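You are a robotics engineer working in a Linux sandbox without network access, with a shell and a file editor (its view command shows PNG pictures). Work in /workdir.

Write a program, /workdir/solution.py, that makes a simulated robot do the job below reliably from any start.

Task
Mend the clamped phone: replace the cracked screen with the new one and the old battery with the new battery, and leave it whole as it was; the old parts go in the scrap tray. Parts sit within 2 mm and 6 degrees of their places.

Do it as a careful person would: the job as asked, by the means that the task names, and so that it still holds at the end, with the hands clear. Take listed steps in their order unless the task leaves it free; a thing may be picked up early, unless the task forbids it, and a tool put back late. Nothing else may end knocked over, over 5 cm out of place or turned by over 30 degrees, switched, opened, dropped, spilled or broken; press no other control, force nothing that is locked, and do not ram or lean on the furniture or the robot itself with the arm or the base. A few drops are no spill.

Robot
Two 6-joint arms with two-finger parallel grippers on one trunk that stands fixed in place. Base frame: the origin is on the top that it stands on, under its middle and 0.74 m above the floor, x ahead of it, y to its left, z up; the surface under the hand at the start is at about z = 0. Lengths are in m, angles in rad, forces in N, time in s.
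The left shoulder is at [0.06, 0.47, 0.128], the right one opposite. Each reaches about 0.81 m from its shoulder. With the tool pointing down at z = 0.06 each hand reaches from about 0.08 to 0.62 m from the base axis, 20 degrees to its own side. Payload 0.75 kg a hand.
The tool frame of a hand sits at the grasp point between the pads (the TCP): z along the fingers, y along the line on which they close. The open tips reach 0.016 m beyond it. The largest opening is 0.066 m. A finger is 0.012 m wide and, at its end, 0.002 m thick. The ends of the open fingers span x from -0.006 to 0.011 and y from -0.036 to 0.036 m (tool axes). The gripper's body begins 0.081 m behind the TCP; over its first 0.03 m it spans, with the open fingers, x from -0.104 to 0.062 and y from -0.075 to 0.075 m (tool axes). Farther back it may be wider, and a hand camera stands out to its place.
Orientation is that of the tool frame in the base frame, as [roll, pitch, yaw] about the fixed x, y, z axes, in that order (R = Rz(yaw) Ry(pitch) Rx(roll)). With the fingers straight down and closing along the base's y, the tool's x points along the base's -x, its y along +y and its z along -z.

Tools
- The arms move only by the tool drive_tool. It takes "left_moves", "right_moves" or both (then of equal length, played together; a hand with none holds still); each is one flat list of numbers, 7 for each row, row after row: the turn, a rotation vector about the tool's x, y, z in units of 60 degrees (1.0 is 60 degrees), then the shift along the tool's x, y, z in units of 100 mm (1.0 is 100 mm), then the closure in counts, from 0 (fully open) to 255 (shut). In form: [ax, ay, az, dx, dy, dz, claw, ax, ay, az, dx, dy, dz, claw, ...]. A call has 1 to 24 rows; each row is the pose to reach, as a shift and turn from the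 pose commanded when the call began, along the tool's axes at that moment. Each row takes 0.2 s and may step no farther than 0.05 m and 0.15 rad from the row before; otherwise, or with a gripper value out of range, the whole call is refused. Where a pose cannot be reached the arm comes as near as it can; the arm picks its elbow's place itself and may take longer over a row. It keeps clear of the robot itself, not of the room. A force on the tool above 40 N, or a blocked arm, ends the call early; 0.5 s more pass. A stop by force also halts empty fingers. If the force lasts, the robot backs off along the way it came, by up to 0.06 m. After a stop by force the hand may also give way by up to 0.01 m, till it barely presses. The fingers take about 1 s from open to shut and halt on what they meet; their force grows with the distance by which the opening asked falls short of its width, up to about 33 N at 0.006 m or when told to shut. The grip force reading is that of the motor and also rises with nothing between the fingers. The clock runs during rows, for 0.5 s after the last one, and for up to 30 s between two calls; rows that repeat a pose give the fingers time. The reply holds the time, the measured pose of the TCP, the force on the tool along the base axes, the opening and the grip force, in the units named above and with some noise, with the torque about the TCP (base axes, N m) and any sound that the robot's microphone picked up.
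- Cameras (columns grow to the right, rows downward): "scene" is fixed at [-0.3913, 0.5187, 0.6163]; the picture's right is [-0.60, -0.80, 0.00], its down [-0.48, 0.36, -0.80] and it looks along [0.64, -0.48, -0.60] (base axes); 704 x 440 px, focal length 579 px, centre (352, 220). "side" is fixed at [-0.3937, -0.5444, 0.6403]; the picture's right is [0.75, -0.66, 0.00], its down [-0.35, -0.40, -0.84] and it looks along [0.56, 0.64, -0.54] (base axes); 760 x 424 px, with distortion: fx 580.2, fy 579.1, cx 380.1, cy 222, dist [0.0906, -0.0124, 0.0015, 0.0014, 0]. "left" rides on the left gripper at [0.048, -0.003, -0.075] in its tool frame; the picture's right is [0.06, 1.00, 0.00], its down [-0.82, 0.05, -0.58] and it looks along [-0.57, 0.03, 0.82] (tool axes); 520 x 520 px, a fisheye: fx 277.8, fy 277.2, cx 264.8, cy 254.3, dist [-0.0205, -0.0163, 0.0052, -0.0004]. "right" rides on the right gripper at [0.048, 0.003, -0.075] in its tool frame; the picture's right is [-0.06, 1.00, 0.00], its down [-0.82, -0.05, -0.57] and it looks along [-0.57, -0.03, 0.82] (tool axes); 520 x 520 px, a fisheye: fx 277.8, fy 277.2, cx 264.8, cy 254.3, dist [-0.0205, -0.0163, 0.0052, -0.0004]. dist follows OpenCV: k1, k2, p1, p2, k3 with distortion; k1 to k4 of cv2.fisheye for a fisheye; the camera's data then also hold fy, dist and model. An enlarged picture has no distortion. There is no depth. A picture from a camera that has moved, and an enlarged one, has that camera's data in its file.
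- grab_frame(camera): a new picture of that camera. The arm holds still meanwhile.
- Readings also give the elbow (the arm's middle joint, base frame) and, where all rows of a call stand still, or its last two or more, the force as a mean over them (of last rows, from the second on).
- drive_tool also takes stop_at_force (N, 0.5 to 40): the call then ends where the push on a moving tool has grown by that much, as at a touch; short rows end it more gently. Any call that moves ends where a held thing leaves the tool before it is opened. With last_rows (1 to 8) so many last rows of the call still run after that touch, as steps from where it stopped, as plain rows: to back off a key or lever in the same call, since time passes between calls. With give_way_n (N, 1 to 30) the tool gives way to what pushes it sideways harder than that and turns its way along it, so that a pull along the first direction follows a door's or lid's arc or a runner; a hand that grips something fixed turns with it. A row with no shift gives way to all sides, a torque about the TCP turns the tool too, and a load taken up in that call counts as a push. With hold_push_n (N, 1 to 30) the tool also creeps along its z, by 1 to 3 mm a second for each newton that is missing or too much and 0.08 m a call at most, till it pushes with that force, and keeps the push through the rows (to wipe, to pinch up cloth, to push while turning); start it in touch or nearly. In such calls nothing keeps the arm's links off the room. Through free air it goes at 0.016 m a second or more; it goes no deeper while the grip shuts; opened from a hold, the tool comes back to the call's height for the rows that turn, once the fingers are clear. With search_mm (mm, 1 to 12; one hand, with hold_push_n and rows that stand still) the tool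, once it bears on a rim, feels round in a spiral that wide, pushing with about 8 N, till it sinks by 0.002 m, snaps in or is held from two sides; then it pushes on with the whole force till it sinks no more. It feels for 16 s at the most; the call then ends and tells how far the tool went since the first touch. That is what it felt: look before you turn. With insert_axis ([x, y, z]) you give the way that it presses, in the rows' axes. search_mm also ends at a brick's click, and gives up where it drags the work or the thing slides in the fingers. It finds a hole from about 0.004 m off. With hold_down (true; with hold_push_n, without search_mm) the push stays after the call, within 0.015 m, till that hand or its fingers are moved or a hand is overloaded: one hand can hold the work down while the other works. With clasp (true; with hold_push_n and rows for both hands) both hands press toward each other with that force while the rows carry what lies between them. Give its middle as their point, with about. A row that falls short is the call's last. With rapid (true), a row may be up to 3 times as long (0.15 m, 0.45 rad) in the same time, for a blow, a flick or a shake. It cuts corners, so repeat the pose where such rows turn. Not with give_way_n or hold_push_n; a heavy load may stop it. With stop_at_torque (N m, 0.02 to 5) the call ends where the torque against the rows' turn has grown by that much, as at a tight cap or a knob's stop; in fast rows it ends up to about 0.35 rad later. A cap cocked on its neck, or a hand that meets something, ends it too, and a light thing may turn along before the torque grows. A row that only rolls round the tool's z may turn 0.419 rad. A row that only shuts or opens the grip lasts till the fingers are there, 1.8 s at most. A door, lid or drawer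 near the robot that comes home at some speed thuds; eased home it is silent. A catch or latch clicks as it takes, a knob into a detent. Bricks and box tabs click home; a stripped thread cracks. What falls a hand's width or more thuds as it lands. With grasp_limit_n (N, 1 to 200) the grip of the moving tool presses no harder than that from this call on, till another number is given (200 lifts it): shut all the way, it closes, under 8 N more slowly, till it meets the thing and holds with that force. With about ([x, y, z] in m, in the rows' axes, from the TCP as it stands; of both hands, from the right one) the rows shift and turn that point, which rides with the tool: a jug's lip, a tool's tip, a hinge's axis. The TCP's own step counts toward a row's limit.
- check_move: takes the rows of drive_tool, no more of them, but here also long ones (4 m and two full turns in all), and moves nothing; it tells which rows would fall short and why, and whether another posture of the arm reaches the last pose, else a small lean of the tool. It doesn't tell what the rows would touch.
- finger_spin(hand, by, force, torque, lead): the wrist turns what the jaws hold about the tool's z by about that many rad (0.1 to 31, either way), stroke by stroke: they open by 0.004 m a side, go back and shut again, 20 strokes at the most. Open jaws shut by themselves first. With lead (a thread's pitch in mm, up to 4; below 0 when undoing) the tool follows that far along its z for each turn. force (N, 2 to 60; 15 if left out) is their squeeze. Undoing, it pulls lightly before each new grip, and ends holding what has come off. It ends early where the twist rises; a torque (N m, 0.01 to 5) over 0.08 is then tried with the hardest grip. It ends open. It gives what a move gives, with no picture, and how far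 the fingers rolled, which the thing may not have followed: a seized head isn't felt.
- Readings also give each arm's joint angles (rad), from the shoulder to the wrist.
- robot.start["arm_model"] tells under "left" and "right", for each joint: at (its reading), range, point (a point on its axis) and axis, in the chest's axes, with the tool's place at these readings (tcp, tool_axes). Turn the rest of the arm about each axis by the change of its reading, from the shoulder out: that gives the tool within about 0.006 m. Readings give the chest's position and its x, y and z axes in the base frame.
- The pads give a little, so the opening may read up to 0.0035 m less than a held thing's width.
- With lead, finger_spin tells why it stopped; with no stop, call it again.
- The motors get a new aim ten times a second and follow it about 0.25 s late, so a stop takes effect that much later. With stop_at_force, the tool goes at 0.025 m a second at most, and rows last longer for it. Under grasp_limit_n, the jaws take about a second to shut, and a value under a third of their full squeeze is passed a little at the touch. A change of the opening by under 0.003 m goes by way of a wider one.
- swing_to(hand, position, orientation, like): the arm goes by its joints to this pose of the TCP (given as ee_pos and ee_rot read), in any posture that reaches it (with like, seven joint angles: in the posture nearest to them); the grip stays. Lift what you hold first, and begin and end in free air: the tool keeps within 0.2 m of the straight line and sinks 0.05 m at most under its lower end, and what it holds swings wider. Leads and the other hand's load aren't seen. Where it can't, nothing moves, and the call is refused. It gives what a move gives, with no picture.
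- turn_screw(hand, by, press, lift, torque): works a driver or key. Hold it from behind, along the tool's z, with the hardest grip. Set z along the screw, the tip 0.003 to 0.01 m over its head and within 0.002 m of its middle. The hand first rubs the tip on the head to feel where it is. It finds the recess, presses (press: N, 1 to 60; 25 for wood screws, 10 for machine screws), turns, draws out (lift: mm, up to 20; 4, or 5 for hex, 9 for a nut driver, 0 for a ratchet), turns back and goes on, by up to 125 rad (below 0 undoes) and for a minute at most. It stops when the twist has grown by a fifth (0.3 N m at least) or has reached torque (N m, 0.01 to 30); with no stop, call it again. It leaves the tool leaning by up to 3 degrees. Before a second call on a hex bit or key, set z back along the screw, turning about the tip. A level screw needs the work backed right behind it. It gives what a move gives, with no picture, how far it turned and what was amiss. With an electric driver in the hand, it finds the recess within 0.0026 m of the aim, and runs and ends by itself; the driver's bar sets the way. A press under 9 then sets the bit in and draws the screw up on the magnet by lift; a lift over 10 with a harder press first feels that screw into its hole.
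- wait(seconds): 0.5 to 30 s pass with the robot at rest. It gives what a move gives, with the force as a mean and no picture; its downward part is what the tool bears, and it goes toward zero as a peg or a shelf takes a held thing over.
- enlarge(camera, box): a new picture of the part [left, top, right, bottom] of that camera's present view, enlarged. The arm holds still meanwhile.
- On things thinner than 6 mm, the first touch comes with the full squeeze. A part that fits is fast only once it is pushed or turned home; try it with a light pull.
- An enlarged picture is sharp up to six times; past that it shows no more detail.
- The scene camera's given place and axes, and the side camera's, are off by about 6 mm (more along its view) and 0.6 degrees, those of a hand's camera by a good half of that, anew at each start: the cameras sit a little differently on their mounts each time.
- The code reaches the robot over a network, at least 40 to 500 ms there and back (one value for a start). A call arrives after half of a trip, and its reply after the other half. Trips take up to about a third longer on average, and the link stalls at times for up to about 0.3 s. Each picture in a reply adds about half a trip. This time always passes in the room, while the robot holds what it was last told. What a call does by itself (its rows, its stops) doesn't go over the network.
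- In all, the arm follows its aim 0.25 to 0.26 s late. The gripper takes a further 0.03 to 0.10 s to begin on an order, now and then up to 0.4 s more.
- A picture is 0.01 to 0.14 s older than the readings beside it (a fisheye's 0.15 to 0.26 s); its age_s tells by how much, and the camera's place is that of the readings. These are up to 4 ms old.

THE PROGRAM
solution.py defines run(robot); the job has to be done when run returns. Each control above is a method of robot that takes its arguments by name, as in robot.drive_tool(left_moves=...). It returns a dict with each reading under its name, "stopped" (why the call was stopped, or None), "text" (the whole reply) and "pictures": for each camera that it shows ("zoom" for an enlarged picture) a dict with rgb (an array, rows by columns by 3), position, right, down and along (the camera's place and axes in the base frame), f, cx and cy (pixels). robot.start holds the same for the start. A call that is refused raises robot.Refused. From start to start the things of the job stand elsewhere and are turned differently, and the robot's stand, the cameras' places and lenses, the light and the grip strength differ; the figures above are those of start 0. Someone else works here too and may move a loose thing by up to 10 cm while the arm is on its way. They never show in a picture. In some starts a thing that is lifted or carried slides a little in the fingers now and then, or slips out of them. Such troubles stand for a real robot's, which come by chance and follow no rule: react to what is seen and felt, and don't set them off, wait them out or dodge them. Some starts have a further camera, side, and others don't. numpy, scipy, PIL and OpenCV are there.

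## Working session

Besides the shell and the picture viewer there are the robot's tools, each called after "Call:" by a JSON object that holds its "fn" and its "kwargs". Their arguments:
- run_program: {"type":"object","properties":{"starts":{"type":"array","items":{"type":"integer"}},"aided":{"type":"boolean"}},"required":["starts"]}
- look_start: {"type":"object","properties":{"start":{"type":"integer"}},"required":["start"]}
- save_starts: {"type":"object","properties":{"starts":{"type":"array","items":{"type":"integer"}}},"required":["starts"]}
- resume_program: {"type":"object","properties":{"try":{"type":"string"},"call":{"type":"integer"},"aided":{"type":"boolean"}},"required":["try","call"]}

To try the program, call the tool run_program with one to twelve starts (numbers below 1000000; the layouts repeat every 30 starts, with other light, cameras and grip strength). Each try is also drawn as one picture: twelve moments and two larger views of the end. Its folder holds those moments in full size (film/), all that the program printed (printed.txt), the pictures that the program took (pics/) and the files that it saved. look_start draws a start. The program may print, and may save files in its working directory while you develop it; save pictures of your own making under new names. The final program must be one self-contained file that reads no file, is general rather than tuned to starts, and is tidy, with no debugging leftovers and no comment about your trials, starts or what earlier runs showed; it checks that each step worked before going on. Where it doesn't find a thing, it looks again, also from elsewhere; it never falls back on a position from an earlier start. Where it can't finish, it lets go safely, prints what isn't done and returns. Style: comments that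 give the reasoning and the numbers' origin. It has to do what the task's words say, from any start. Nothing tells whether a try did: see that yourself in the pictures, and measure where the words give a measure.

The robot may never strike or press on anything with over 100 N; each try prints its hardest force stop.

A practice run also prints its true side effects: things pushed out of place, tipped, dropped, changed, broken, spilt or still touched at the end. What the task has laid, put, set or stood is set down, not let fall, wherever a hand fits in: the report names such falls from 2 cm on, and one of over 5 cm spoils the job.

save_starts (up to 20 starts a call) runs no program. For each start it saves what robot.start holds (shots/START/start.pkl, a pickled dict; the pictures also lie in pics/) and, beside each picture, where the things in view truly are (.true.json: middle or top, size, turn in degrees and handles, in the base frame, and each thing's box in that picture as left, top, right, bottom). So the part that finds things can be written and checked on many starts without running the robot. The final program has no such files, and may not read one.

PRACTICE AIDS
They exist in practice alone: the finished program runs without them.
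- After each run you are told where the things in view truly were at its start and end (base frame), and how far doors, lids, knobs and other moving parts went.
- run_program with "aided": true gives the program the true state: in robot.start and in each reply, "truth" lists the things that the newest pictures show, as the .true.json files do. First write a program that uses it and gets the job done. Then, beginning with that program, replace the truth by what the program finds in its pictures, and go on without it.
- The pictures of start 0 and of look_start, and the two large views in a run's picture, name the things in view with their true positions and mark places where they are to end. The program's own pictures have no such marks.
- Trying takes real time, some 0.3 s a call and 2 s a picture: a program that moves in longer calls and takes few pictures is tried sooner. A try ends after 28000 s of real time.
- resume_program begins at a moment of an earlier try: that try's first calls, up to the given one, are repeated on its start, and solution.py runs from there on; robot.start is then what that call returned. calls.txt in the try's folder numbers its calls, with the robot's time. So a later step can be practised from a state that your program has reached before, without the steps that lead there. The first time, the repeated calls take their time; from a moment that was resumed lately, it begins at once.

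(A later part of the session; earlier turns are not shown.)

```bash
cd /workdir; cat src/3_vision.py
```

```text
# ------------------------------------------------------------------------------------------ vision

def camera_pose(picture):
    """The camera's pose as the arm's readings give it."""
    axes = [picture["right"], picture["down"], picture["along"]]
    return pose_of(1000 * np.array(picture["position"]), rotation_from(axes))


class View:
    """A picture from a hand's camera, whole (a fisheye) or enlarged, and that camera's pose."""

    def __init__(self, picture, pose):
        self.pose = pose
        self.fisheye = picture["dist"] if picture.get("model") == "fisheye" else None
        self.focal = np.array([picture["f"], picture.get("fy", picture["f"])])
        # The given centre counts from a pixel's corner; these shifts make both kinds of picture agree.
        self.centre = np.array([picture["cx"], picture["cy"]]) - (0.3 if self.fisheye is None else 0.65)
        rgb = picture["rgb"].astype(np.float32) / 255
        self.soft = cv2.GaussianBlur(rgb, (0, 0), 0.8)
        self.light = rgb ** 2.2
        self.clear = np.zeros(rgb.shape[:2], np.uint8)
        self.clear[4:-4, 4:-4] = 1
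        if self.fisheye is not None:
            rows, columns = np.indices(self.clear.shape)
            self.clear[np.hypot(columns - self.centre[0], rows - self.centre[1]) > 282] = 0  # the lens's rim

    def project(self, points):
        local = carry(inverse(self.pose), points)
        if self.fisheye is None:
            return local[..., :2] / np.maximum(local[..., 2:], 1.0) * self.focal + self.centre
        angle = np.arctan2(np.linalg.norm(local[..., :2], axis=-1), local[..., 2])
        radius = angle * np.polyval([*self.fisheye[::-1], 1], angle ** 2)
        return unit(local[..., :2]) * radius[..., None] * self.focal + self.centre

    def shows(self, pixels):
        rows, columns = self.clear.shape
        pixels = np.clip(pixels, 0, (columns - 1, rows - 1)).astype(int)
        return self.clear[pixels[..., 1], pixels[..., 0]] > 0

    def blank_fingers(self, tip, opening):
        """Rule out the fingers and all of the gripper beyond them."""
        covered = np.zeros_like(self.clear)
        for side in (1, -1):
            near, first, second, far = finger_corners(opening, side)
            ring = [first, second, far + 0.6 * (far - second), far + (10, 40 * side, -30),
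                    near + 0.7 * (near - first), first]
            edge = np.concatenate([np.linspace(a, b, 12) for a, b in zip(ring, ring[1:])])
            cv2.fillPoly(covered, [np.clip(self.project(carry(tip, edge)), -3000, 3000).astype(np.int32)], 1)
        rim = 2 * int(self.focal[0] / 70) + 1  # 4 fisheye pixels
        self.clear[cv2.dilate(covered, np.ones((rim, rim), np.uint8)) > 0] = 0

    def plan(self, pose, half, cell):
        """The pose's xy plane as seen from straight above (rows along y), and where it is in sight."""
        pixels = self.project(carry(pose, grid(half, cell)))
        return sample(self.soft, pixels), self.shows(pixels)


def sample(image, pixels):
    flat = pixels.astype(np.float32).reshape(len(pixels), -1, 2)
    values = cv2.remap(image, flat, None, cv2.INTER_LINEAR, borderMode=cv2.BORDER_REPLICATE)
    return values.reshape(*pixels.shape[:-1], -1)


def toned(steps, tones):
    """How well colour steps agree with the edges' tones."""
    return np.where(tones.any(axis=-1), np.sum(steps * tones, axis=-1), np.linalg.norm(steps, axis=-1) / 1.7)


class Edges:
    """The points of a thing's edges that a view should show, if the thing is at the given pose."""

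    def __init__(self, view, thing, pose, covers):
        self.view = view
        eye = carry(inverse(pose), view.pose[:3, 3])
        found = []
        for number, shape in enumerate(thing.shapes):
            if shape.tone is None:
                continue
            points, along = shape.outline(eye)
            seen = view.shows(view.project(carry(pose, points)))
            for other in thing.shapes:
                if other is not shape:
                    seen &= ~other.hides(eye, points)
            for cover in covers:
                into, outline = inverse(cover.pose) @ pose, cover.shapes[0]
                line = carry(into, eye), carry(into, points)
                blur = 4 * np.linalg.norm(line[0]) / view.focal[0]  # 4 pixels
                seen &= ~outline.hides(*line) & ~outline.crowds(*line, blur)
            count = seen.sum()
            found.append((points[seen], along[seen], np.tile(shape.tone, (count, 1)), np.full(count, number)))
        self.points, along, self.tones, self.owners = map(np.concatenate, zip(*found))
        self.pixels = view.project(carry(pose, self.points))
        self.along = unit(view.project(carry(pose, self.points + 0.1 * along)) - self.pixels)
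        self.across = self.along[:, ::-1] * (-1, 1)
        self.found, self.strength = self.pixels, np.zeros(len(self.points))

    def seek(self, reach):
        """Find the picture's own edge within reach pixels across each point."""
        if not len(self.points):
            return self
        steps = np.arange(-reach - 3, reach + 3.1, 0.5)
        strips = (self.pixels[:, None, None] + steps[:, None, None] * self.across[:, None, None]
                  + np.array([-2, 0, 2])[:, None] * self.along[:, None, None])
        colour = sample(self.view.soft, strips).mean(axis=2)
        change, steps = colour[:, 4:] - colour[:, :-4], steps[2:-2]
        fit = toned(change, self.tones[:, None])
        peak = (fit >= np.roll(fit, 1, axis=1)) & (fit > np.roll(fit, -1, axis=1)) & (abs(steps) <= reach)
        best = np.argmax(peak * np.sqrt(np.maximum(fit, 0)) * np.exp(-0.5 * (steps / reach) ** 2), axis=1)
        chosen = np.arange(len(best)), best
        # Grain makes steps of about 0.008; one of 0.04 is surely an edge.
        self.strength = peak[chosen] * np.clip((fit[chosen] - 0.008) / 0.03, 0, 1)
        # The lens blurs light, not grey values, so the edge is the centroid of the slope in linear light.
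        light = sample(self.view.light, strips).mean(axis=2)
        slope = np.maximum(np.sum((light[:, 3:-1] - light[:, 1:-3]) * change[chosen][:, None], axis=2), 0)
        place = steps[best]
        for _ in range(3):
            weight = slope ** 2 * np.exp(-0.5 * ((steps - place[:, None]) / 1.3) ** 2)
            place = (weight @ steps + 1e-15 * place) / (weight.sum(axis=1) + 1e-15)
        self.found = self.pixels + place[:, None] * self.across
        return self

    def misses(self, pose):
        return np.sum((self.view.project(carry(pose, self.points)) - self.found) * self.across, axis=1)


def fit(views, thing, pose, expected, spread, reaches, covers=()):
    """Refine the pose till the thing's edges lie on those of the pictures.

    spread (shift and turn, or all six of their parts) says how far it is likely to be from the expected
    pose; that settles what the pictures leave open. Edges that disagree with the rest lose their weight.
    """
    stiffness = np.repeat(spread, 6 // len(spread)) ** -2.0
    probes = np.diag([0.01] * 3 + [1e-4] * 3)
    for reach in reaches:
        edges = [Edges(view, thing, pose, covers).seek(reach) for view in views]
        strength = np.concatenate([e.strength for e in edges])
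        for round_ in range(1, 5):
            misses, *moved = (np.concatenate([e.misses(p) for e in edges])
                              for p in [pose] + [nudged(pose, probe) for probe in probes])
            slopes = (np.transpose(moved) - misses[:, None]) / probes.diagonal()
            weight = strength / (1 + (misses / max(0.5, reach / 2 / round_)) ** 2) ** 2
            pose = nudged(pose, -np.linalg.solve(slopes.T @ (slopes * weight[:, None]) + np.diag(stiffness),
                                                 slopes.T @ (weight * misses) + stiffness * offset(pose, expected)))
    return pose


def agreement(views, thing, pose, covers=()):
    """The share of the thing's edges that the pictures bear out; no more than that of a telling shape."""
    edges = [Edges(view, thing, pose, covers).seek(2) for view in views]
    good = np.concatenate([(abs(e.misses(pose)) < 1.2) & (e.strength > 0.2) for e in edges])
    owners = np.concatenate([e.owners for e in edges])
    if len(good) < 25:
        return 0.0
    shares = [good[owners == k].mean() + 0.2 for k, shape in enumerate(thing.shapes)
              if shape.telling and np.sum(owners == k) >= 8]
    return min([good.mean()] + shares)


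def slide(view, thing, pose, span, covers=()):
    """Shift the pose in its own plane, by up to span, to where the edges agree best."""
    edges = Edges(view, thing, pose, covers)
    if len(edges.points) < 10:
        return pose
    soft = cv2.GaussianBlur(view.soft, (0, 0), 1.6)
    steps = np.linspace(-span, span, 25)
    shifts = np.stack(np.meshgrid(steps, steps, [0.0]), axis=-1).reshape(-1, 3)
    pixels = view.project(carry(pose, edges.points + shifts[:, None]))
    change = sample(soft, pixels + 1.5 * edges.across) - sample(soft, pixels - 1.5 * edges.across)
    score = np.mean(np.tanh(toned(change, edges.tones) / 0.06) * view.shows(pixels), axis=1)
    return pose @ pose_of(shifts[np.argmax(score)])


def follow(views, thing, expected, spread, covers=()):
    """The thing's pose near the expected one, and its agreement. The first view is the fisheye's.

    A fit can lock on to a neighbouring edge. So it looks no farther than the spread calls for, and
    a wide one starts both as expected and from the best shift.
    """
    if max(spread) < 1:
        pose = fit(views, thing, expected, expected, spread, (4, 3, 2), covers)
        return pose, agreement(views, thing, pose, covers)
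    results = []
    for pose in (expected, slide(views[0], thing, expected, 3 * max(spread), covers)):
        pose = fit(views[:1], thing, pose, expected, spread, (7, 5, 3, 2), covers)
        if len(views) > 1:
            pose = fit(views, thing, pose, expected, spread, (6, 4, 3, 2), covers)
        results.append((pose, agreement(views, thing, pose, covers)))
    return max(results, key=lambda result: result[1])


def edge_votes(view, place, cells, cell, tone):
    """For 24 directions, how much each cell of a level square looks like an edge that faces that way."""
    plan, seen = view.plan(pose_of(place), [cells * cell] * 2, cell)
    plan = cv2.GaussianBlur(plan, (0, 0), 1.1)
    by_x, by_y = cv2.Sobel(plan, -1, 1, 0, scale=0.35), cv2.Sobel(plan, -1, 0, 1, scale=0.35)
    seen = cv2.erode(seen.astype(np.uint8), np.ones((3, 3), np.uint8))
    return [np.tanh(toned(by_x * np.cos(a) + by_y * np.sin(a), tone) / 0.05).astype(np.float32) * seen
            for a in np.arange(24) * np.pi / 12]


def outline_scores(view, thing, place, radius):
    """Try the thing's top outlines, lying level, at every spot and yaw within radius of the place.

    Gives each spot's best score and yaw, and the distance between spots.
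    """
    cell = np.clip(max(thing.half) / 22, 0.8, 4.5)
    shapes = [shape for shape in thing.shapes if shape.tone is not None]
    extent = max(np.linalg.norm(shape.points[:, :2], axis=1).max() for shape in shapes)
    inner, border = round(radius / cell), int(extent / cell) + 1
    votes = [edge_votes(view, place + shape.high[2] * UP, inner + border, cell, shape.tone) for shape in shapes]
    size = 2 * inner + 1
    best, best_yaw = np.full((size, size), -np.inf), np.zeros((size, size))
    for yaw in np.arange(0, np.pi if thing.symmetric else 2 * np.pi, 1.5 * cell / extent):
        score = np.zeros((size, size), np.float32)
        for shape, maps in zip(shapes, votes):
            stride = max(1, len(shape.points) // 30)
            points = np.round(shape.points[::stride] @ turn(yaw * UP).T / cell).astype(int) + border
            facing = np.arctan2(shape.normals[::stride, 1], shape.normals[::stride, 0]) + yaw
            for (x, y, _), k in zip(points, np.round(facing * 12 / np.pi).astype(int) % 24):
                score += maps[k][y:y + size, x:x + size] / len(points)
        best_yaw[score > best] = yaw
        best = np.maximum(best, score)
    return best, best_yaw, cell


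def search(view, thing, place, radius, covers=()):
    """The thing's likeliest pose within radius of the place in this view, and its agreement."""
    scores, yaws, cell = outline_scores(view, thing, place, radius)
    best = None, 0.0
    for _ in range(16):
        row, column = np.unravel_index(np.argmax(scores), scores.shape)
        scores[max(0, row - 7):row + 8, max(0, column - 7):column + 8] = -np.inf
        spot = (np.array([column, row]) - len(scores) // 2) * cell
        guess = pose_of(place + np.r_[spot, 0], turn(yaws[row, column] * UP))
        pose = fit([view], thing, guess, guess, (8.0, 0.06), (7, 5, 4, 3, 2), covers)
        score = agreement([view], thing, pose, covers)
        if 0.3 < score < 0.95:  # a side may have caught on a shadow; a wider pass frees it
            again = fit([view], thing, pose, guess, (8.0, 0.06), (10, 8, 6, 4, 3, 2), covers)
            pose, score = max((pose, score), (again, agreement([view], thing, again, covers)), key=lambda r: r[1])
        # The leaflet's pictures of the parts fit only at a wrong height or slant, and a thing that
        # is mostly out of sight can't be told from others.
        if (score > best[1] and abs(pose[2, 3] - place[2]) < 30 and tilt(pose) < 0.3
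                and in_sight(view, thing, pose) > 0.45):
            best = pose, score
        if best[1] > 0.9 or np.isinf(scores).all():
            break
    return best


def in_sight(view, thing, pose):
    """The share that is in the picture of the least visible of the thing's outline and telling shapes."""
    shapes = [shape for k, shape in enumerate(thing.shapes) if shape.telling or k == 0]
    return min(view.shows(view.project(carry(pose, shape.points))).mean() for shape in shapes)
```

```bash
cd /workdir; cat src/4_hand.py
```

```text
# -------------------------------------------------------------------------------------------- arms
# The joints are waist, shoulder, elbow, forearm, wrist and roll. Each is a spring toward its command:
# it sags under the arm's weight, and stops short by its friction on whichever side it comes from.
# The figures were measured by moving each joint to and fro with the tool pointing down.

TURNING = [0, 1, 3, 4, 5, 6]  # their places among the seven readings
STIFFNESS = np.array([43, 265, 227, 10.4, 37, 10.4])  # N m / rad
SAG = np.array([[0, 4.3, -9, 0.7, -0.9, 0.4], [0, -52, 0, 0, 0, 0]]) / 1000  # rad, and rad per m of reach
FRICTION = np.array([[4.0, -3.6, 6.4, 2.0, 1.4, 4.0], [0, 33, 0, 0, 0, 0]]) / 1000
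LEAST_STEP = np.array([0.8, 0.5, 0.7, 2.0, 1.0, 3.0]) / 1000  # about 0.3 mm at the tips; finer ones only scatter
STILL = np.zeros(6, int)
EASY_REACH = 565  # pointing down at the bench, the arm is stretched straight at 590 mm from its shoulder
OUTWARD = pointing_down(np.pi)  # the camera looks away from the robot


class Chain:
    """An arm's links, from the robot's own model of them, ending in the tip frame."""

    def __init__(self, start, side):
        model = {key: np.array(value, float) for key, value in start["arm_model"][side].items()}
        chest = pose_of(1000 * np.array(start["chest position"]), rotation_from(start["chest axes"]))
        self.zero, self.limits = model["at"][TURNING], model["range"][TURNING]
        self.points = carry(chest, 1000 * model["point"][TURNING])
        self.axes = unit(model["axis"][TURNING] @ chest[:3, :3].T)
        self.tip = chest @ pose_of(1000 * model["tcp"], rotation_from(model["tool_axes"])) @ TCP_TO_TIP

    def forward(self, joints):
        """The tip's pose, and its shift and turn per rad of each joint."""
        pose, axes, points = np.eye(4), [], []
        for axis, point, rotation in zip(self.axes, self.points, turn(self.axes * (joints - self.zero)[:, None])):
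            axes.append(pose[:3, :3] @ axis)
            points.append(carry(pose, point))
            pose = pose @ pose_of(point - rotation @ point, rotation)
        pose = pose @ self.tip
        return pose, np.vstack([np.cross(axes, pose[:3, 3] - points).T, np.transpose(axes)])

    def backward(self, pose, joints):
        """The joint angles, near the given ones, that put the tip at the pose."""
        for _ in range(40):
            now, slopes = self.forward(joints)
            step = np.linalg.solve(slopes, np.r_[(pose - now)[:3, 3], turn_vector(pose[:3, :3] @ now[:3, :3].T)])
            if abs(step).max() < 1e-6:
                return joints + step
            joints = joints + step * min(1, 0.3 / abs(step).max())
        raise Trouble("a place is out of the arm's reach")


class Hand:
    """An arm with its gripper and camera. Poses are those of the tip frame, as they truly are."""

    def __init__(self, robot, side):
        self.robot, self.side = robot, side
        self.chain = Chain(robot.start, side)
        self.errors = np.zeros(6)  # the true joint angles minus those read
        self.shortfall = np.zeros((3, 6))  # what each joint needs beyond FRICTION, by its way (0, 1, -1)
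        self.claw, self.snapped = 0, False
        # What the fingers hold, its pose in the tip frame, and where the tip was when they took it.
        self.part, self.hold, self.taken_at = None, None, None
        self.corrected_at = None
        self.read(robot.start)
        self.command = self.joints
        self.mount = inverse(self.tip) @ camera_pose(robot.start["pictures"][side])

    def read(self, reply):
        tcp = pose_of(1000 * np.array(reply[self.side + "_ee_pos"]),
                      Rotation.from_euler("xyz", reply[self.side + "_ee_rot"]).as_matrix())
        # The tool's pose is given more finely than the joint angles, so they are worked out from it.
        self.joints = self.chain.backward(tcp @ TCP_TO_TIP, np.array(reply[self.side + "_joint angles"])[TURNING])
        self.opening = 1000 * reply[self.side + "_opening"]
        heard = str(reply.get("heard", ""))  # a catch snaps as it takes and pops as it lets go
        self.snapped = (self.snapped or "snap" in heard or "click" in heard) and "pop" not in heard
        return reply

    @property
    def tip(self):
        return self.chain.forward(self.joints + self.errors)[0]

    def reach(self, places):
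        """How far over the bench the places are from the shoulder."""
        return np.linalg.norm(np.asarray(places)[..., :2] - self.chain.points[0, :2], axis=-1)

    def room(self, pose):
        """How far the gripper at this pose stays from the robot's mast (33 mm in radius) and the arm's turret (60)."""
        body = carry(pose, GRIPPER_BODY)[:, :2]
        return min(np.linalg.norm(body, axis=1).min() - 33, self.reach(body).min() - 60)

    def viewpoint(self, place, aside=0.0):
        """The pose for a look from this place: within easy reach, clear of the robot, swung aside by the waist."""
        shoulder = self.chain.points[0] * (1, 1, 0)
        reach = min(self.reach(place), EASY_REACH - 0.3 * place[2])
        out = turn(aside / reach * UP) @ unit((place - shoulder) * (1, 1, 0))
        poses = [pose_of(shoulder + reach * out + (ahead, 0, place[2]), OUTWARD) for ahead in range(200, -1, -10)]
        return list(takewhile(lambda pose: self.room(pose) > 40, poses))[-1]

    def joints_for(self, pose):
        """The readings that the arm will give at this pose."""
        joints = self.chain.backward(pose, self.joints + self.errors) - self.errors
        joints[5] = (joints[5] + np.pi) % (2 * np.pi) - np.pi
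        if np.any(joints < self.chain.limits[:, 0] + 0.02) or np.any(joints > self.chain.limits[:, 1] - 0.02):
            raise Trouble("a place is beyond the range of the arm's joints")
        return joints

    def command_for(self, joints, way):
        """The command that brings each joint to rest at its angle when it moves the given way."""
        reach = np.array([1, abs(self.chain.forward(joints)[1][2, 1]) / 1000])
        return joints + reach @ SAG + way * (reach @ FRICTION) + self.shortfall[way, range(6)]

    def tcp_at(self, joints):
        return self.chain.forward(joints)[0] @ inverse(TCP_TO_TIP)

    def swing(self, command):
        """Give the joints this command outright."""
        tcp = self.tcp_at(command)
        self.read(self.robot.swing_to(
            hand=self.side, position=(tcp[:3, 3] / 1000).tolist(), like=np.insert(command, 2, 0).tolist(),
            orientation=Rotation.from_matrix(tcp[:3, :3]).as_euler("xyz").tolist()))
        self.command = command

    def drive(self, commands, stride=45):
        """Go through these commands in rows of at most stride mm and 0.13 rad."""
        rows = [self.command]
        for command in commands:
            change = offset(self.tcp_at(command), self.tcp_at(rows[-1]))
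            count = int(max(np.linalg.norm(change[:3]) / stride, np.linalg.norm(change[3:]) / 0.13)) + 1
            rows.extend(np.linspace(rows[-1], command, count + 1)[1:])
        for first in range(1, len(rows), 24):
            moves = []
            for row in rows[first:first + 24]:
                change = offset(self.tcp_at(row), self.tcp_at(rows[first - 1]))
                moves += [*(change[3:] * 3 / np.pi).tolist(), *(change[:3] / 100).tolist(), self.claw]
            reply = self.read(self.robot.drive_tool(**{self.side + "_moves": moves}))
            self.command = rows[first:first + 24][-1]
            if reply["stopped"]:
                self.relax()  # meanwhile the fingers close if they are empty
            if self.part and self.opening < 2 * self.part.half[0] - 6:
                part, self.part = self.part, None
                part.pose, part.lost = self.tip @ self.hold, True
                raise Trouble(f"the {part.name} has left the fingers")
            if reply["stopped"]:
                raise Trouble(reply["stopped"])

    def arrive(self, commands, joints):
        """Drive, give the joints time to follow, and then slacken their springs, or they would creep on."""
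        self.drive(commands + 3 * commands[-1:] + [self.command_for(joints, STILL)])

    def relax(self):
        """Stay here without pushing on anything."""
        self.swing(self.command_for(self.joints, STILL))

    def step(self, goal):
        """A short move to the goal. Gives the way each joint went and by how much it fell short."""
        wanted = self.joints_for(goal)
        way = way_of(wanted - self.joints)
        self.arrive([self.command_for(np.where(way, wanted, self.joints), way)], wanted)
        return way, wanted - self.joints

    def is_at(self, goal, half, tolerance):
        """Whether a rectangle around the tip is within tolerance of the goal: across, along and up."""
        along, across, up, roll, pitch, yaw = abs(offset(self.tip, goal))
        misses = across + yaw * half[1], along + yaw * half[0], up + roll * half[0] + pitch * half[1]
        return np.all(np.array(misses) <= tolerance)

    def settle(self, goal, half, tolerance):
        """Step through free air till the goal is met; a step lands within about 0.5 mm."""
        for _ in range(10):
            if self.is_at(goal, half, tolerance):
                return
            way, short = self.step(goal)
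            self.shortfall[way, range(6)] += 0.15 * abs(way) * np.clip(short, -0.006, 0.006)

    def touch_down(self, goal, half, tolerance):
        """Step to a goal where something may be met; the arm is so soft that 1 mm too deep is 1 N."""
        for _ in range(3):
            self.step(goal)
            if self.is_at(goal, half, tolerance):
                return

    def yaw_to(self, goal):
        """The turn about the vertical to the goal, the way round that the waist and roll joints allow."""
        return self.chain.forward(self.joints)[1][5, [0, 5]] @ (self.joints_for(goal) - self.joints)[[0, 5]]

    def glide(self, goal, stride=22):
        """Move along a straight line, stride mm a row."""
        start, yaw = self.tip, self.yaw_to(goal)
        lean = turn_vector(turn(-yaw * UP) @ goal[:3, :3] @ start[:3, :3].T)
        shift = (goal - start)[:3, 3]
        count = int(max(np.linalg.norm(shift) / stride, (abs(yaw) + np.linalg.norm(lean)) / 0.1)) + 1
        joints, commands = self.joints, []
        for share in np.arange(1, count + 1) / count:
            pose = pose_of(start[:3, 3] + share * shift, turn(share * yaw * UP) @ turn(share * lean) @ start[:3, :3])
            before, joints = joints, self.chain.backward(pose, joints + self.errors) - self.errors
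            commands.append(self.command_for(joints, way_of(count * (joints - before))))
        self.arrive(commands, joints)

    def push(self, force):
        """Bear straight down with this force (N).

        A command straight below the tool would also push sideways, as the joints differ in stiffness;
        so each joint's spring is wound up by just the torque that the force needs of it.
        """
        torque = -force * self.chain.forward(self.joints)[1][2] / 1000
        way = np.sign(torque).astype(int) * (0, 1, 1, 0, 0, 0)
        self.drive(3 * [self.command_for(self.joints, way) + torque / STIFFNESS], stride=4)

    def open_to(self, width):
        self.claw = int(round(255 * max(0, 1 - width / FULL_OPENING)))
        self.drive([self.command] * 2)

    def snap(self):
        return self.robot.grab_frame(camera=self.side)["pictures"][self.side]

    def look(self, focus=None):
        """A whole view and, where that shows more, an enlarged one of the points in focus."""
        whole = self.snap()
        views = [View(whole, self.tip @ self.mount)]
        if focus is not None:
            pixels = views[0].project(focus)
            box = np.clip(np.r_[pixels.min(axis=0), pixels.max(axis=0)], 0, len(whole["rgb"]) - 1).astype(int)
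            if 30 < min(box[2:] - box[:2]) and max(box[2:] - box[:2]) < 330:
                zoom = self.robot.enlarge(camera=self.side, box=box.tolist())["pictures"]["zoom"]
                views.append(View(zoom, views[0].pose @ inverse(camera_pose(whole)) @ camera_pose(zoom)))
        for view in views:
            view.blank_fingers(self.tip, self.opening)
        return views

    def find_fingers(self):
        """Find how the camera sits to the open fingers, which is off by a few mm from what is given."""
        view, shape = View(self.snap(), self.tip @ self.mount), fingers(FULL_OPENING)
        starts = [slide(view, shape, self.tip @ pose_of(depth * UP), 10) for depth in (-5, 0, 5)]
        poses = [fit([view], shape, start, start, (4, 0.005), (12, 8, 6, 4, 3, 2)) for start in starts]
        scores = [agreement([view], shape, pose) for pose in poses]
        if max(scores) > 0.88:
            self.mount = inverse(poses[np.argmax(scores)]) @ view.pose
        return max(scores) > 0.88

    def correct(self, change, views):
        """Take in that the hand, with its views, is truly at change times its believed pose."""
        self.errors = self.chain.backward(change @ self.tip, self.joints + self.errors) - self.joints
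        self.corrected_at = self.joints
        for view in views:
            view.pose = change @ view.pose

    def doubt(self):
        """How far off the tip may be, in shift and turn: little while the arm stands as it did when corrected."""
        if self.corrected_at is not None and abs(self.joints - self.corrected_at).max() < 0.2:
            return 0.5, 0.005
        return 2, 0.015


def way_of(change):
    return np.where(abs(change) > LEAST_STEP, np.sign(change), 0).astype(int)
```

```bash
cd /workdir; cat src/5_job.py
```

```text
# --------------------------------------------------------------------------------------------- job

CRUISE = 42  # the fingertips' height on the way: 13 mm over the phone, yet no long fall for a part that slips
FOUND = 0.65  # true finds agree by 0.75 or more, false ones by 0.55 at most
RESTS = {"right": (280, -340, 180), "left": (280, 340, 180)}
# From 200 mm up a camera sees a strip of bench 220 mm deep and 600 mm wide; these strips overlap.
LOOKOUTS = {"right": [(280, -90, 200), (400, -60, 200), (170, -190, 200)],
            "left": [(300, 210, 200), (190, 190, 200), (410, 210, 200), (90, 210, 200), (190, 20, 200)]}


def grasp_on(along, way):
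    """The tip frame in a part's frame: closing across the part, the tips level with its top."""
    return pose_of((0, along, 0), pointing_down(way * np.pi / 2))


class Job:
    def __init__(self, robot):
        self.right, self.left = self.hands = Hand(robot, "right"), Hand(robot, "left")
        self.clamp = Thing("clamp", clamp_shapes(), (40, 98), 0, symmetric=True)
        self.tray = tray()
        self.old_screen, self.new_screen = screen("cracked screen", False), screen("new screen", True)
        self.old_battery, self.new_battery = battery("old battery", DARK), battery("new battery", BLUE)
        self.coil, self.bracket = coil(), bracket()
        self.parts = [self.old_screen, self.new_screen, self.old_battery, self.new_battery, self.coil, self.bracket]

    def steps(self):
        # The screen and the battery lie side by side on the tray's floor, with a finger's room between.
        return [
            ("find the phone", self.survey),
            ("scrap the cracked screen", lambda: self.scrap(self.old_screen, -21)),
            ("look inside the phone", self.look_inside),
            ("take out the coil plate", lambda: self.park(self.coil)),
            ("take out the bracket", lambda: self.park(self.bracket)),
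            ("scrap the old battery", lambda: self.scrap(self.old_battery, 35)),
            ("put in the new battery", lambda: self.install(self.new_battery)),
            ("put back the bracket", lambda: self.install(self.bracket)),
            ("put back the coil plate", lambda: self.install(self.coil)),
            ("put on the new screen", lambda: self.install(self.new_screen)),
        ]

    # ----------------------------------------------------------------------------------- moving

    def travel(self, hand, goal):
        """Take the hand to a goal at cruising height or above, with the other hand out of its way."""
        self.rest(self.other(hand))
        self.cruise(hand, goal)

    def nearer(self, pose):
        return min(self.hands, key=lambda hand: hand.reach(pose[:3, 3]))

    def other(self, hand):
        return self.left if hand is self.right else self.right

    def view_from(self, hand, place, aside=0.0):
        self.travel(hand, hand.viewpoint(np.array(place, float), aside))
        return self.look(hand)[0]

    def rest(self, hand):
        goal = pose_of(RESTS[hand.side], OUTWARD)
        if apart(hand.tip, goal) > 30:
            self.cruise(hand, goal)

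    def cruise(self, hand, goal):
        if hand.tip[2, 3] < CRUISE - 3:
            hand.glide(at_height(hand.tip, CRUISE))
        if abs(hand.yaw_to(goal)) > 0.5:
            # Turning, the gripper sweeps 130 mm around it. That is clear of the robot's mast from
            # x = 190 on, and of whatever stands behind the boards up to 60 mm beyond the clamp.
            place = (hand.tip + goal)[:3, 3] / 2
            place[0] = np.clip(place[0], 190, 250 if self.clamp.pose is None else self.clamp.pose[0, 3] + 60)
            joints = hand.chain.backward(pose_of(place, hand.tip[:3, :3]), hand.joints + hand.errors)
            for roll in (hand.joints[5], hand.joints_for(goal)[5]):
                joints[5] = roll + hand.errors[5]
                hand.glide(hand.chain.forward(joints)[0])
        hand.glide(goal)

    def steer(self, hand, part, goal, half, tolerance):
        """Go to a goal that depends on what is seen, till a look from there confirms it."""
        for _ in range(5):
            hand.settle(goal(), half, np.array(tolerance))
            self.sight(hand, part)
            if hand.is_at(goal(), half, 1.3 * np.array(tolerance)):
                return
        raise Trouble(f"the hand would not line up with the {part.name}")

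    # ----------------------------------------------------------------------------------- seeing

    def covers(self, thing):
        return [other for other in (self.clamp, *self.parts) if other is not thing and not other.lost]

    def look(self, hand, focus=None):
        """Take pictures; where they show the clamp, put the hand's readings right by it."""
        if hand.part:
            hand.part.pose = hand.tip @ hand.hold
        views = hand.look(focus.corners(14) if focus else None)
        if not self.clamp.lost and apart(hand.tip, self.clamp.pose) < 100:
            seen, score = follow(views, self.clamp, self.clamp.pose, hand.doubt(), self.covers(self.clamp))
            if score > FOUND:
                hand.correct(self.clamp.pose @ inverse(seen), views)
        if hand.part:
            hand.part.pose = hand.tip @ hand.hold
        return views

    def sight(self, hand, thing, spread=(3, 0.02)):
        """Measure a thing that is about where it is believed to be."""
        views = self.look(hand, thing)
        if thing.seated:
            return
        pose, score = follow(views, thing, thing.pose, spread, self.covers(thing))
        if score < 0.5:
            thing.lost = True
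            raise Trouble(f"the {thing.name} is not where it was")
        thing.pose = pose
        if thing is hand.part:
            hand.hold = inverse(hand.tip) @ pose

    def find(self, thing, hand):
        """Search for a lost thing: from close by if it has been seen before, then from every lookout."""
        if not thing.lost:
            return
        hands = [hand] if hand.part else [hand, self.other(hand)]
        stations = [(each, place, None, 240) for each in hands for place in LOOKOUTS[each.side]]
        heights = [thing.top]
        if thing.pose is not None:
            last = thing.pose[:2, 3]
            place = np.clip(last[0] + 30, 60, 420), last[1], 110
            stations.insert(0, (hand if hand.part else self.nearer(thing.pose), place, last, 130))
            heights += [28] * isinstance(thing, Part)  # it may have fallen on the phone
        for each, place, middle, radius in stations:
            view = self.view_from(each, place)
            middle = view.pose[:2, 3] + (30, 0) if middle is None else middle
            pose, score = max((search(view, thing, np.r_[middle, z], radius) for z in heights), key=lambda r: r[1])
            if score > FOUND:
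                thing.pose, thing.lost = pose, False
                return
        raise Trouble(f"the {thing.name} is nowhere to be seen")

    def survey(self):
        for hand in self.hands:
            hand.relax()
        for hand in self.hands:
            places = iter(LOOKOUTS[hand.side])
            while not hand.find_fingers():
                place = next(places, None)
                if place is None:
                    raise Trouble(f"the {hand.side} camera doesn't show its fingers")
                self.travel(hand, hand.viewpoint(np.array(place, float)))
        self.clamp.lost = True
        self.find(self.clamp, self.right)
        self.square_up(self.left)
        self.right.correct(self.clamp.pose @ inverse(self.clamp_from(self.right)), [])
        self.take_as_seated(self.old_screen)

    def take_as_seated(self, part):
        part.pose, part.seated, part.lost = self.clamp.pose @ part.seat, True, False

    def clamp_from(self, hand, aside=0.0):
        """The clamp's pose as this hand, unaware of its errors, sees it from 130 mm up."""
        self.travel(hand, hand.viewpoint(self.clamp.pose[:3, 3] * (1, 1, 0) + (28, 0, 130), aside))
        pose, score = search(hand.look()[0], self.clamp, self.clamp.pose[:3, 3] * (1, 1, 0), 60)
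        if score < FOUND:
            raise Trouble(f"the {hand.side} hand doesn't see the clamp")
        return facing(pose, self.clamp.pose)

    def square_up(self, hand):
        """Fix the clamp's pose on the bench; from here on it is the mark that both hands go by.

        The camera's heading is read several degrees off, but the hand's path is read truly; so the
        clamp's heading comes from one move of the hand, as read and as seen against the clamp.
        """
        read, seen = [], []
        for aside in (45, -45):
            pose = self.clamp_from(hand, aside)
            read.append(hand.tip[:3, 3])
            seen.append(carry(inverse(pose), read[-1]))
        angles = [np.arctan2(*(last - first)[1::-1]) for first, last in (read, seen)]
        rotation = turn((angles[0] - angles[1]) * UP)
        self.clamp.pose = at_height(pose_of(np.mean(read, axis=0) - rotation @ np.mean(seen, axis=0), rotation), 0)
        hand.correct(self.clamp.pose @ inverse(pose), [])

    def look_inside(self):
        """Tell the open phone's ends apart."""
        hand, inside = self.nearer(self.clamp.pose), Thing("inside", inside_shapes(), (0, 0), 0)
        view = self.view_from(hand, self.clamp.pose[:3, 3] + (35, 0, 70))
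        ways = self.clamp.pose, half_turned(self.clamp.pose)
        scores = [agreement([view], inside, pose) for pose in ways]
        if max(scores) < min(scores) + 0.2:
            raise Trouble("the phone's inside doesn't show which end is which")
        self.clamp.pose, self.clamp.shapes = ways[np.argmax(scores)], clamp_shapes() + inside.shapes
        for part in (self.coil, self.bracket, self.old_battery):
            self.take_as_seated(part)

    def free_spot(self, part):
        """A pose on the bench near the clamp where the part and the fingers meet nothing else."""
        hand = self.nearer(part.pose)
        view = self.view_from(hand, self.clamp.pose[:3, 3] + (-20, 0, 200))
        half, cell = (160, 220), 4
        plan, seen = view.plan(self.clamp.pose, half, cell)
        # Shade changes the bench's colour by a tenth; a board is lighter by a third.
        bare = seen & (abs(plan / np.median(plan[seen], axis=0) - 1).max(axis=2) < 0.17)
        room = cell * cv2.distanceTransform(np.pad(bare, 1).astype(np.uint8), cv2.DIST_L2, 5)[1:-1, 1:-1]
        best = np.inf, None
        for place, free in zip(grid(half, cell)[::4, ::4].reshape(-1, 3), room[::4, ::4].ravel()):
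            if free > 38:  # the coil plate's corners are 35 mm from its middle
                spot = self.clamp.pose @ pose_of(place + part.thickness * UP)
                cost = min(self.strain(hand, spot @ grasp_on(0, way)) for way in (1, -1))
                best = min(best, (cost + apart(spot, part.pose) / 50 - min(free, 55) / 5, spot), key=lambda o: o[0])
        if best[0] > 20:
            raise Trouble(f"the bench has no room for the {part.name}")
        return best[1]

    # --------------------------------------------------------------------------------- handling

    def strain(self, hand, pose):
        """What it costs the hand to stand at the pose: a long reach, a twisted wrist, the mast close by."""
        try:
            roll = abs(hand.joints_for(pose)[5])
        except Trouble:
            return np.inf
        reach = hand.reach(pose[:3, 3])
        return (reach / 100 + max(0, reach - EASY_REACH) / 3 + roll + 100 * max(0, roll - 2.85)
                + max(0, 25 - hand.room(pose)))

    def finger_room(self, part, pose):
        """How far the open fingers at this pose stay from the phone and the jaws, for a part beside them."""
        if part.pose[2, 3] > 20:
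            return np.inf
        points = carry(inverse(self.clamp.pose) @ pose, finger_backs(part.opening))
        return min(shape.distance(points) for shape in clamp_shapes()[1:])

    def choose_grasp(self, part, targets):
        """The hand and the grasp that serve best both where the part lies and at one of the targets."""
        options = []
        for along in np.arange(-10, 11) / 10 * (part.half[1] - 12 if part.half[1] > 30 else 0):
            for way in (1, -1):
                grasp = grasp_on(along, way)
                pose = part.pose @ pose_of(-part.bite * UP) @ grasp
                cost = abs(along) / 4 + 10 * max(0, 2 - self.finger_room(part, pose))
                options += [(cost, hand, grasp, pose) for hand in self.hands]
        best = np.inf, None, None
        for cost, hand, grasp, pose in sorted(options, key=lambda option: option[0]):
            if cost < best[0]:
                cost += self.strain(hand, pose) + min(self.strain(hand, target @ grasp) for target in targets)
                best = min(best, (cost, hand, grasp), key=lambda option: option[0])
        if best[1] is None:
            raise Trouble(f"no hand can take the {part.name} where it lies")
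        return best[1:]

    def grip(self, part, targets):
        """Close a hand on the part, and give that hand."""
        for spread in ((4, 0.04), (2, 0.02)):  # the second choice rests on a close look
            hand, grasp = self.choose_grasp(part, targets)
            goal = at_height(part.pose @ grasp, max(CRUISE, part.pose[2, 3] + 25))
            if not hand.is_at(goal, (20, 20), 15):
                self.travel(hand, goal)
                hand.open_to(part.opening)
                self.sight(hand, part, spread)

        def goal(height):
            return part.pose @ pose_of(height * UP) @ grasp

        tips = part.half[0], 5
        hand.glide(goal(8))
        self.sight(hand, part)
        self.steer(hand, part, lambda: goal(3), tips, (0.7, 1.2, 1.0))
        for _ in range(2):
            hand.touch_down(goal(-part.bite), tips, (1.5, 2, 0.6))
            self.sight(hand, part)
            depth = -offset(hand.tip, part.pose)[2]
            if abs(depth - part.bite) < 0.7:
                break
        # Where the tips have landed on what the part lies on, the depth is seen as 2.7 to 3.7 mm.
        if not 2.2 < depth < part.bite + 0.9:
            raise Trouble(f"the fingertips are {depth:.1f} mm down the sides of the {part.name}")
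        part.seated = False
        hand.open_to(0)
        # The pads give, so the opening reads up to 3.5 mm under the part's width.
        if not -4 < hand.opening - 2 * part.half[0] < 1:
            raise Trouble(f"the fingers closed to {hand.opening:.1f} mm on the {part.name}")
        hand.part, hand.hold, hand.taken_at = part, inverse(hand.tip) @ part.pose, hand.tip
        return hand

    def fetch(self, part, targets):
        """Pick the part up so that it can be laid at one of the targets; gives the hand and that target."""
        hand = self.grip(part, targets)
        hand.glide(at_height(hand.tip, CRUISE + 3), stride=3)
        if hand.tip[2, 3] < CRUISE - 8:
            raise Trouble(f"the {part.name} does not come up")
        self.sight(hand, part)
        return hand, min(targets, key=lambda target: self.strain(hand, target @ inverse(hand.hold)))

    def let_go(self, hand):
        """Open the fingers where they are and draw them up."""
        part, hand.part = hand.part, None
        part.pose = hand.tip @ hand.hold
        hand.relax()
        hand.open_to(part.opening)
        hand.glide(at_height(hand.tip, CRUISE + 8), stride=8)

    def set_down(self, hand, target):
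        part = hand.part
        self.travel(hand, at_height(target @ inverse(hand.hold), CRUISE))
        self.sight(hand, part)
        hand.glide(raised(target, 6) @ inverse(hand.hold), stride=8)
        hand.touch_down(raised(target, -0.5) @ inverse(hand.hold), part.half, (3, 3, 3))
        self.let_go(hand)
        self.sight(hand, part)

    def lay_in(self, part):
        """Bring the part to its seat in the phone; gives whether its catch took."""
        seat = self.clamp.pose @ part.seat
        hand, seat = self.fetch(part, (seat, half_turned(seat)) if part.symmetric else (seat,))

        def goal(height):
            return raised(seat, height) @ inverse(hand.hold)

        # From right above, a held screen hides the clamp; so the hand takes its bearings from beside it.
        for aside in (40, 0):
            self.travel(hand, pose_of((-aside, 0, 0)) @ at_height(goal(0), CRUISE))
            self.sight(hand, part)
        self.steer(hand, part, lambda: goal(part.hover + 3), part.half, (1.5, 1.5, 2.5))
        self.steer(hand, part, lambda: goal(part.hover), part.half, (0.5, 0.5, 1.2))
        hand.snapped = False
        hand.step(goal(0))
        hand.push(3)
        self.let_go(hand)
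        self.sight(hand, part)
        return hand.snapped

    def press(self, part):
        """Press the part with the shut fingertips, harder step by step, till its catch takes."""
        hand, grasp = self.choose_grasp(part, [part.pose])
        self.travel(hand, at_height(part.pose @ grasp, CRUISE))
        hand.open_to(0)
        self.look(hand, part)
        hand.snapped = False
        hand.glide(raised(part.pose, 3) @ grasp, stride=8)
        hand.touch_down(part.pose @ grasp, (2, 5), (2, 2, 1))
        for force in (4, 8, 12, 16):
            if not hand.snapped:
                hand.push(force)
        hand.relax()
        hand.glide(at_height(hand.tip, CRUISE + 8), stride=8)
        hand.open_to(part.opening)
        self.sight(hand, part)
        return hand.snapped

    # ------------------------------------------------------------------------------------ steps
    # Each step begins from whatever an earlier attempt has left, and ends by checking its result.

    def in_tray(self, part):
        """Whether all of the part is inside the tray's rim and below it."""
        corners = carry(inverse(self.tray.pose), part.corners())
        return np.all(abs(corners[:, :2]) < self.tray.half + 3) and corners[:, 2].mean() < 0

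    def off_seat(self, part):
        """How far the part's worst corner is from its place in the phone."""
        seat = self.clamp.pose @ part.seat
        corners = carry(inverse(facing(seat, part.pose) if part.symmetric else seat), part.corners())
        return np.linalg.norm(corners - carry(inverse(part.pose), part.corners()), axis=1).max()

    def scrap(self, part, aside):
        def targets():
            pose = facing(self.tray.pose, np.eye(4)) @ pose_of((aside, 0, part.thickness - 20))
            return pose, half_turned(pose)

        self.find(self.tray, self.right)
        self.find(part, self.right)
        if not self.in_tray(part):
            hand, target = self.fetch(part, targets())
            # From 55 mm farther back the camera sees the tray's near corners past the part.
            self.travel(hand, at_height(target @ inverse(hand.hold) @ pose_of((55, 0, 0)), CRUISE + 3))
            try:
                self.sight(hand, self.tray, (4, 0.02))
            except Trouble:
                self.find(self.tray, hand)
            self.set_down(hand, facing(targets()[0], target))
        if not self.in_tray(part):
            raise Trouble(f"the {part.name} is not inside the tray")

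    def park(self, part):
        self.find(part, self.right)
        if part.pose[2, 3] > 15:  # else it is off the phone already
            spot = self.free_spot(part)
            self.set_down(*self.fetch(part, (spot, half_turned(spot))))

    def install(self, part):
        self.find(part, self.left)
        snapped = self.off_seat(part) > 1.5 and self.lay_in(part)
        if self.off_seat(part) > 2.5:
            raise Trouble(f"the {part.name} lies {self.off_seat(part):.1f} mm off its place")
        if part.clicks and not snapped and not self.press(part):
            raise Trouble(f"the {part.name} did not click")
        if self.off_seat(part) > 1.5:
            raise Trouble(f"the {part.name} sits {self.off_seat(part):.1f} mm off its place")
        self.take_as_seated(part)

    def recover(self):
        """After a trouble: put back what is still held, free the fingers and lift them."""
        for hand in self.hands:
            hand.relax()
            if hand.part:
                part = hand.part
                self.cruise(hand, at_height(hand.taken_at, CRUISE))
                hand.glide(raised(hand.taken_at, 2), stride=8)
                self.let_go(hand)
                part.lost = True
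            elif hand.tip[2, 3] < CRUISE - 3:
                hand.open_to(hand.opening + 6)
                hand.glide(at_height(hand.tip, CRUISE + 8), stride=8)
            hand.open_to(FULL_OPENING)


def attempt(robot, job, step):
    """Try a step till it works, eight times at most; gives whether it did."""
    for _ in range(8):
        try:
            step()
            return True
        except (Trouble, robot.Refused) as trouble:
            print(f"Trying again: {trouble}.")
        for _ in range(3):
            try:
                job.recover()
                break
            except (Trouble, robot.Refused) as trouble:
                print(f"While clearing up: {trouble}.")
    return False


def run(robot):
    job = Job(robot)
    steps = job.steps()
    while steps and attempt(robot, job, steps[0][1]):
        steps.pop(0)
    attempt(robot, job, lambda: [job.rest(hand) for hand in job.hands])
    print("Not done: " + "; ".join(name for name, _ in steps) + "." if steps else "The phone is mended.")
```

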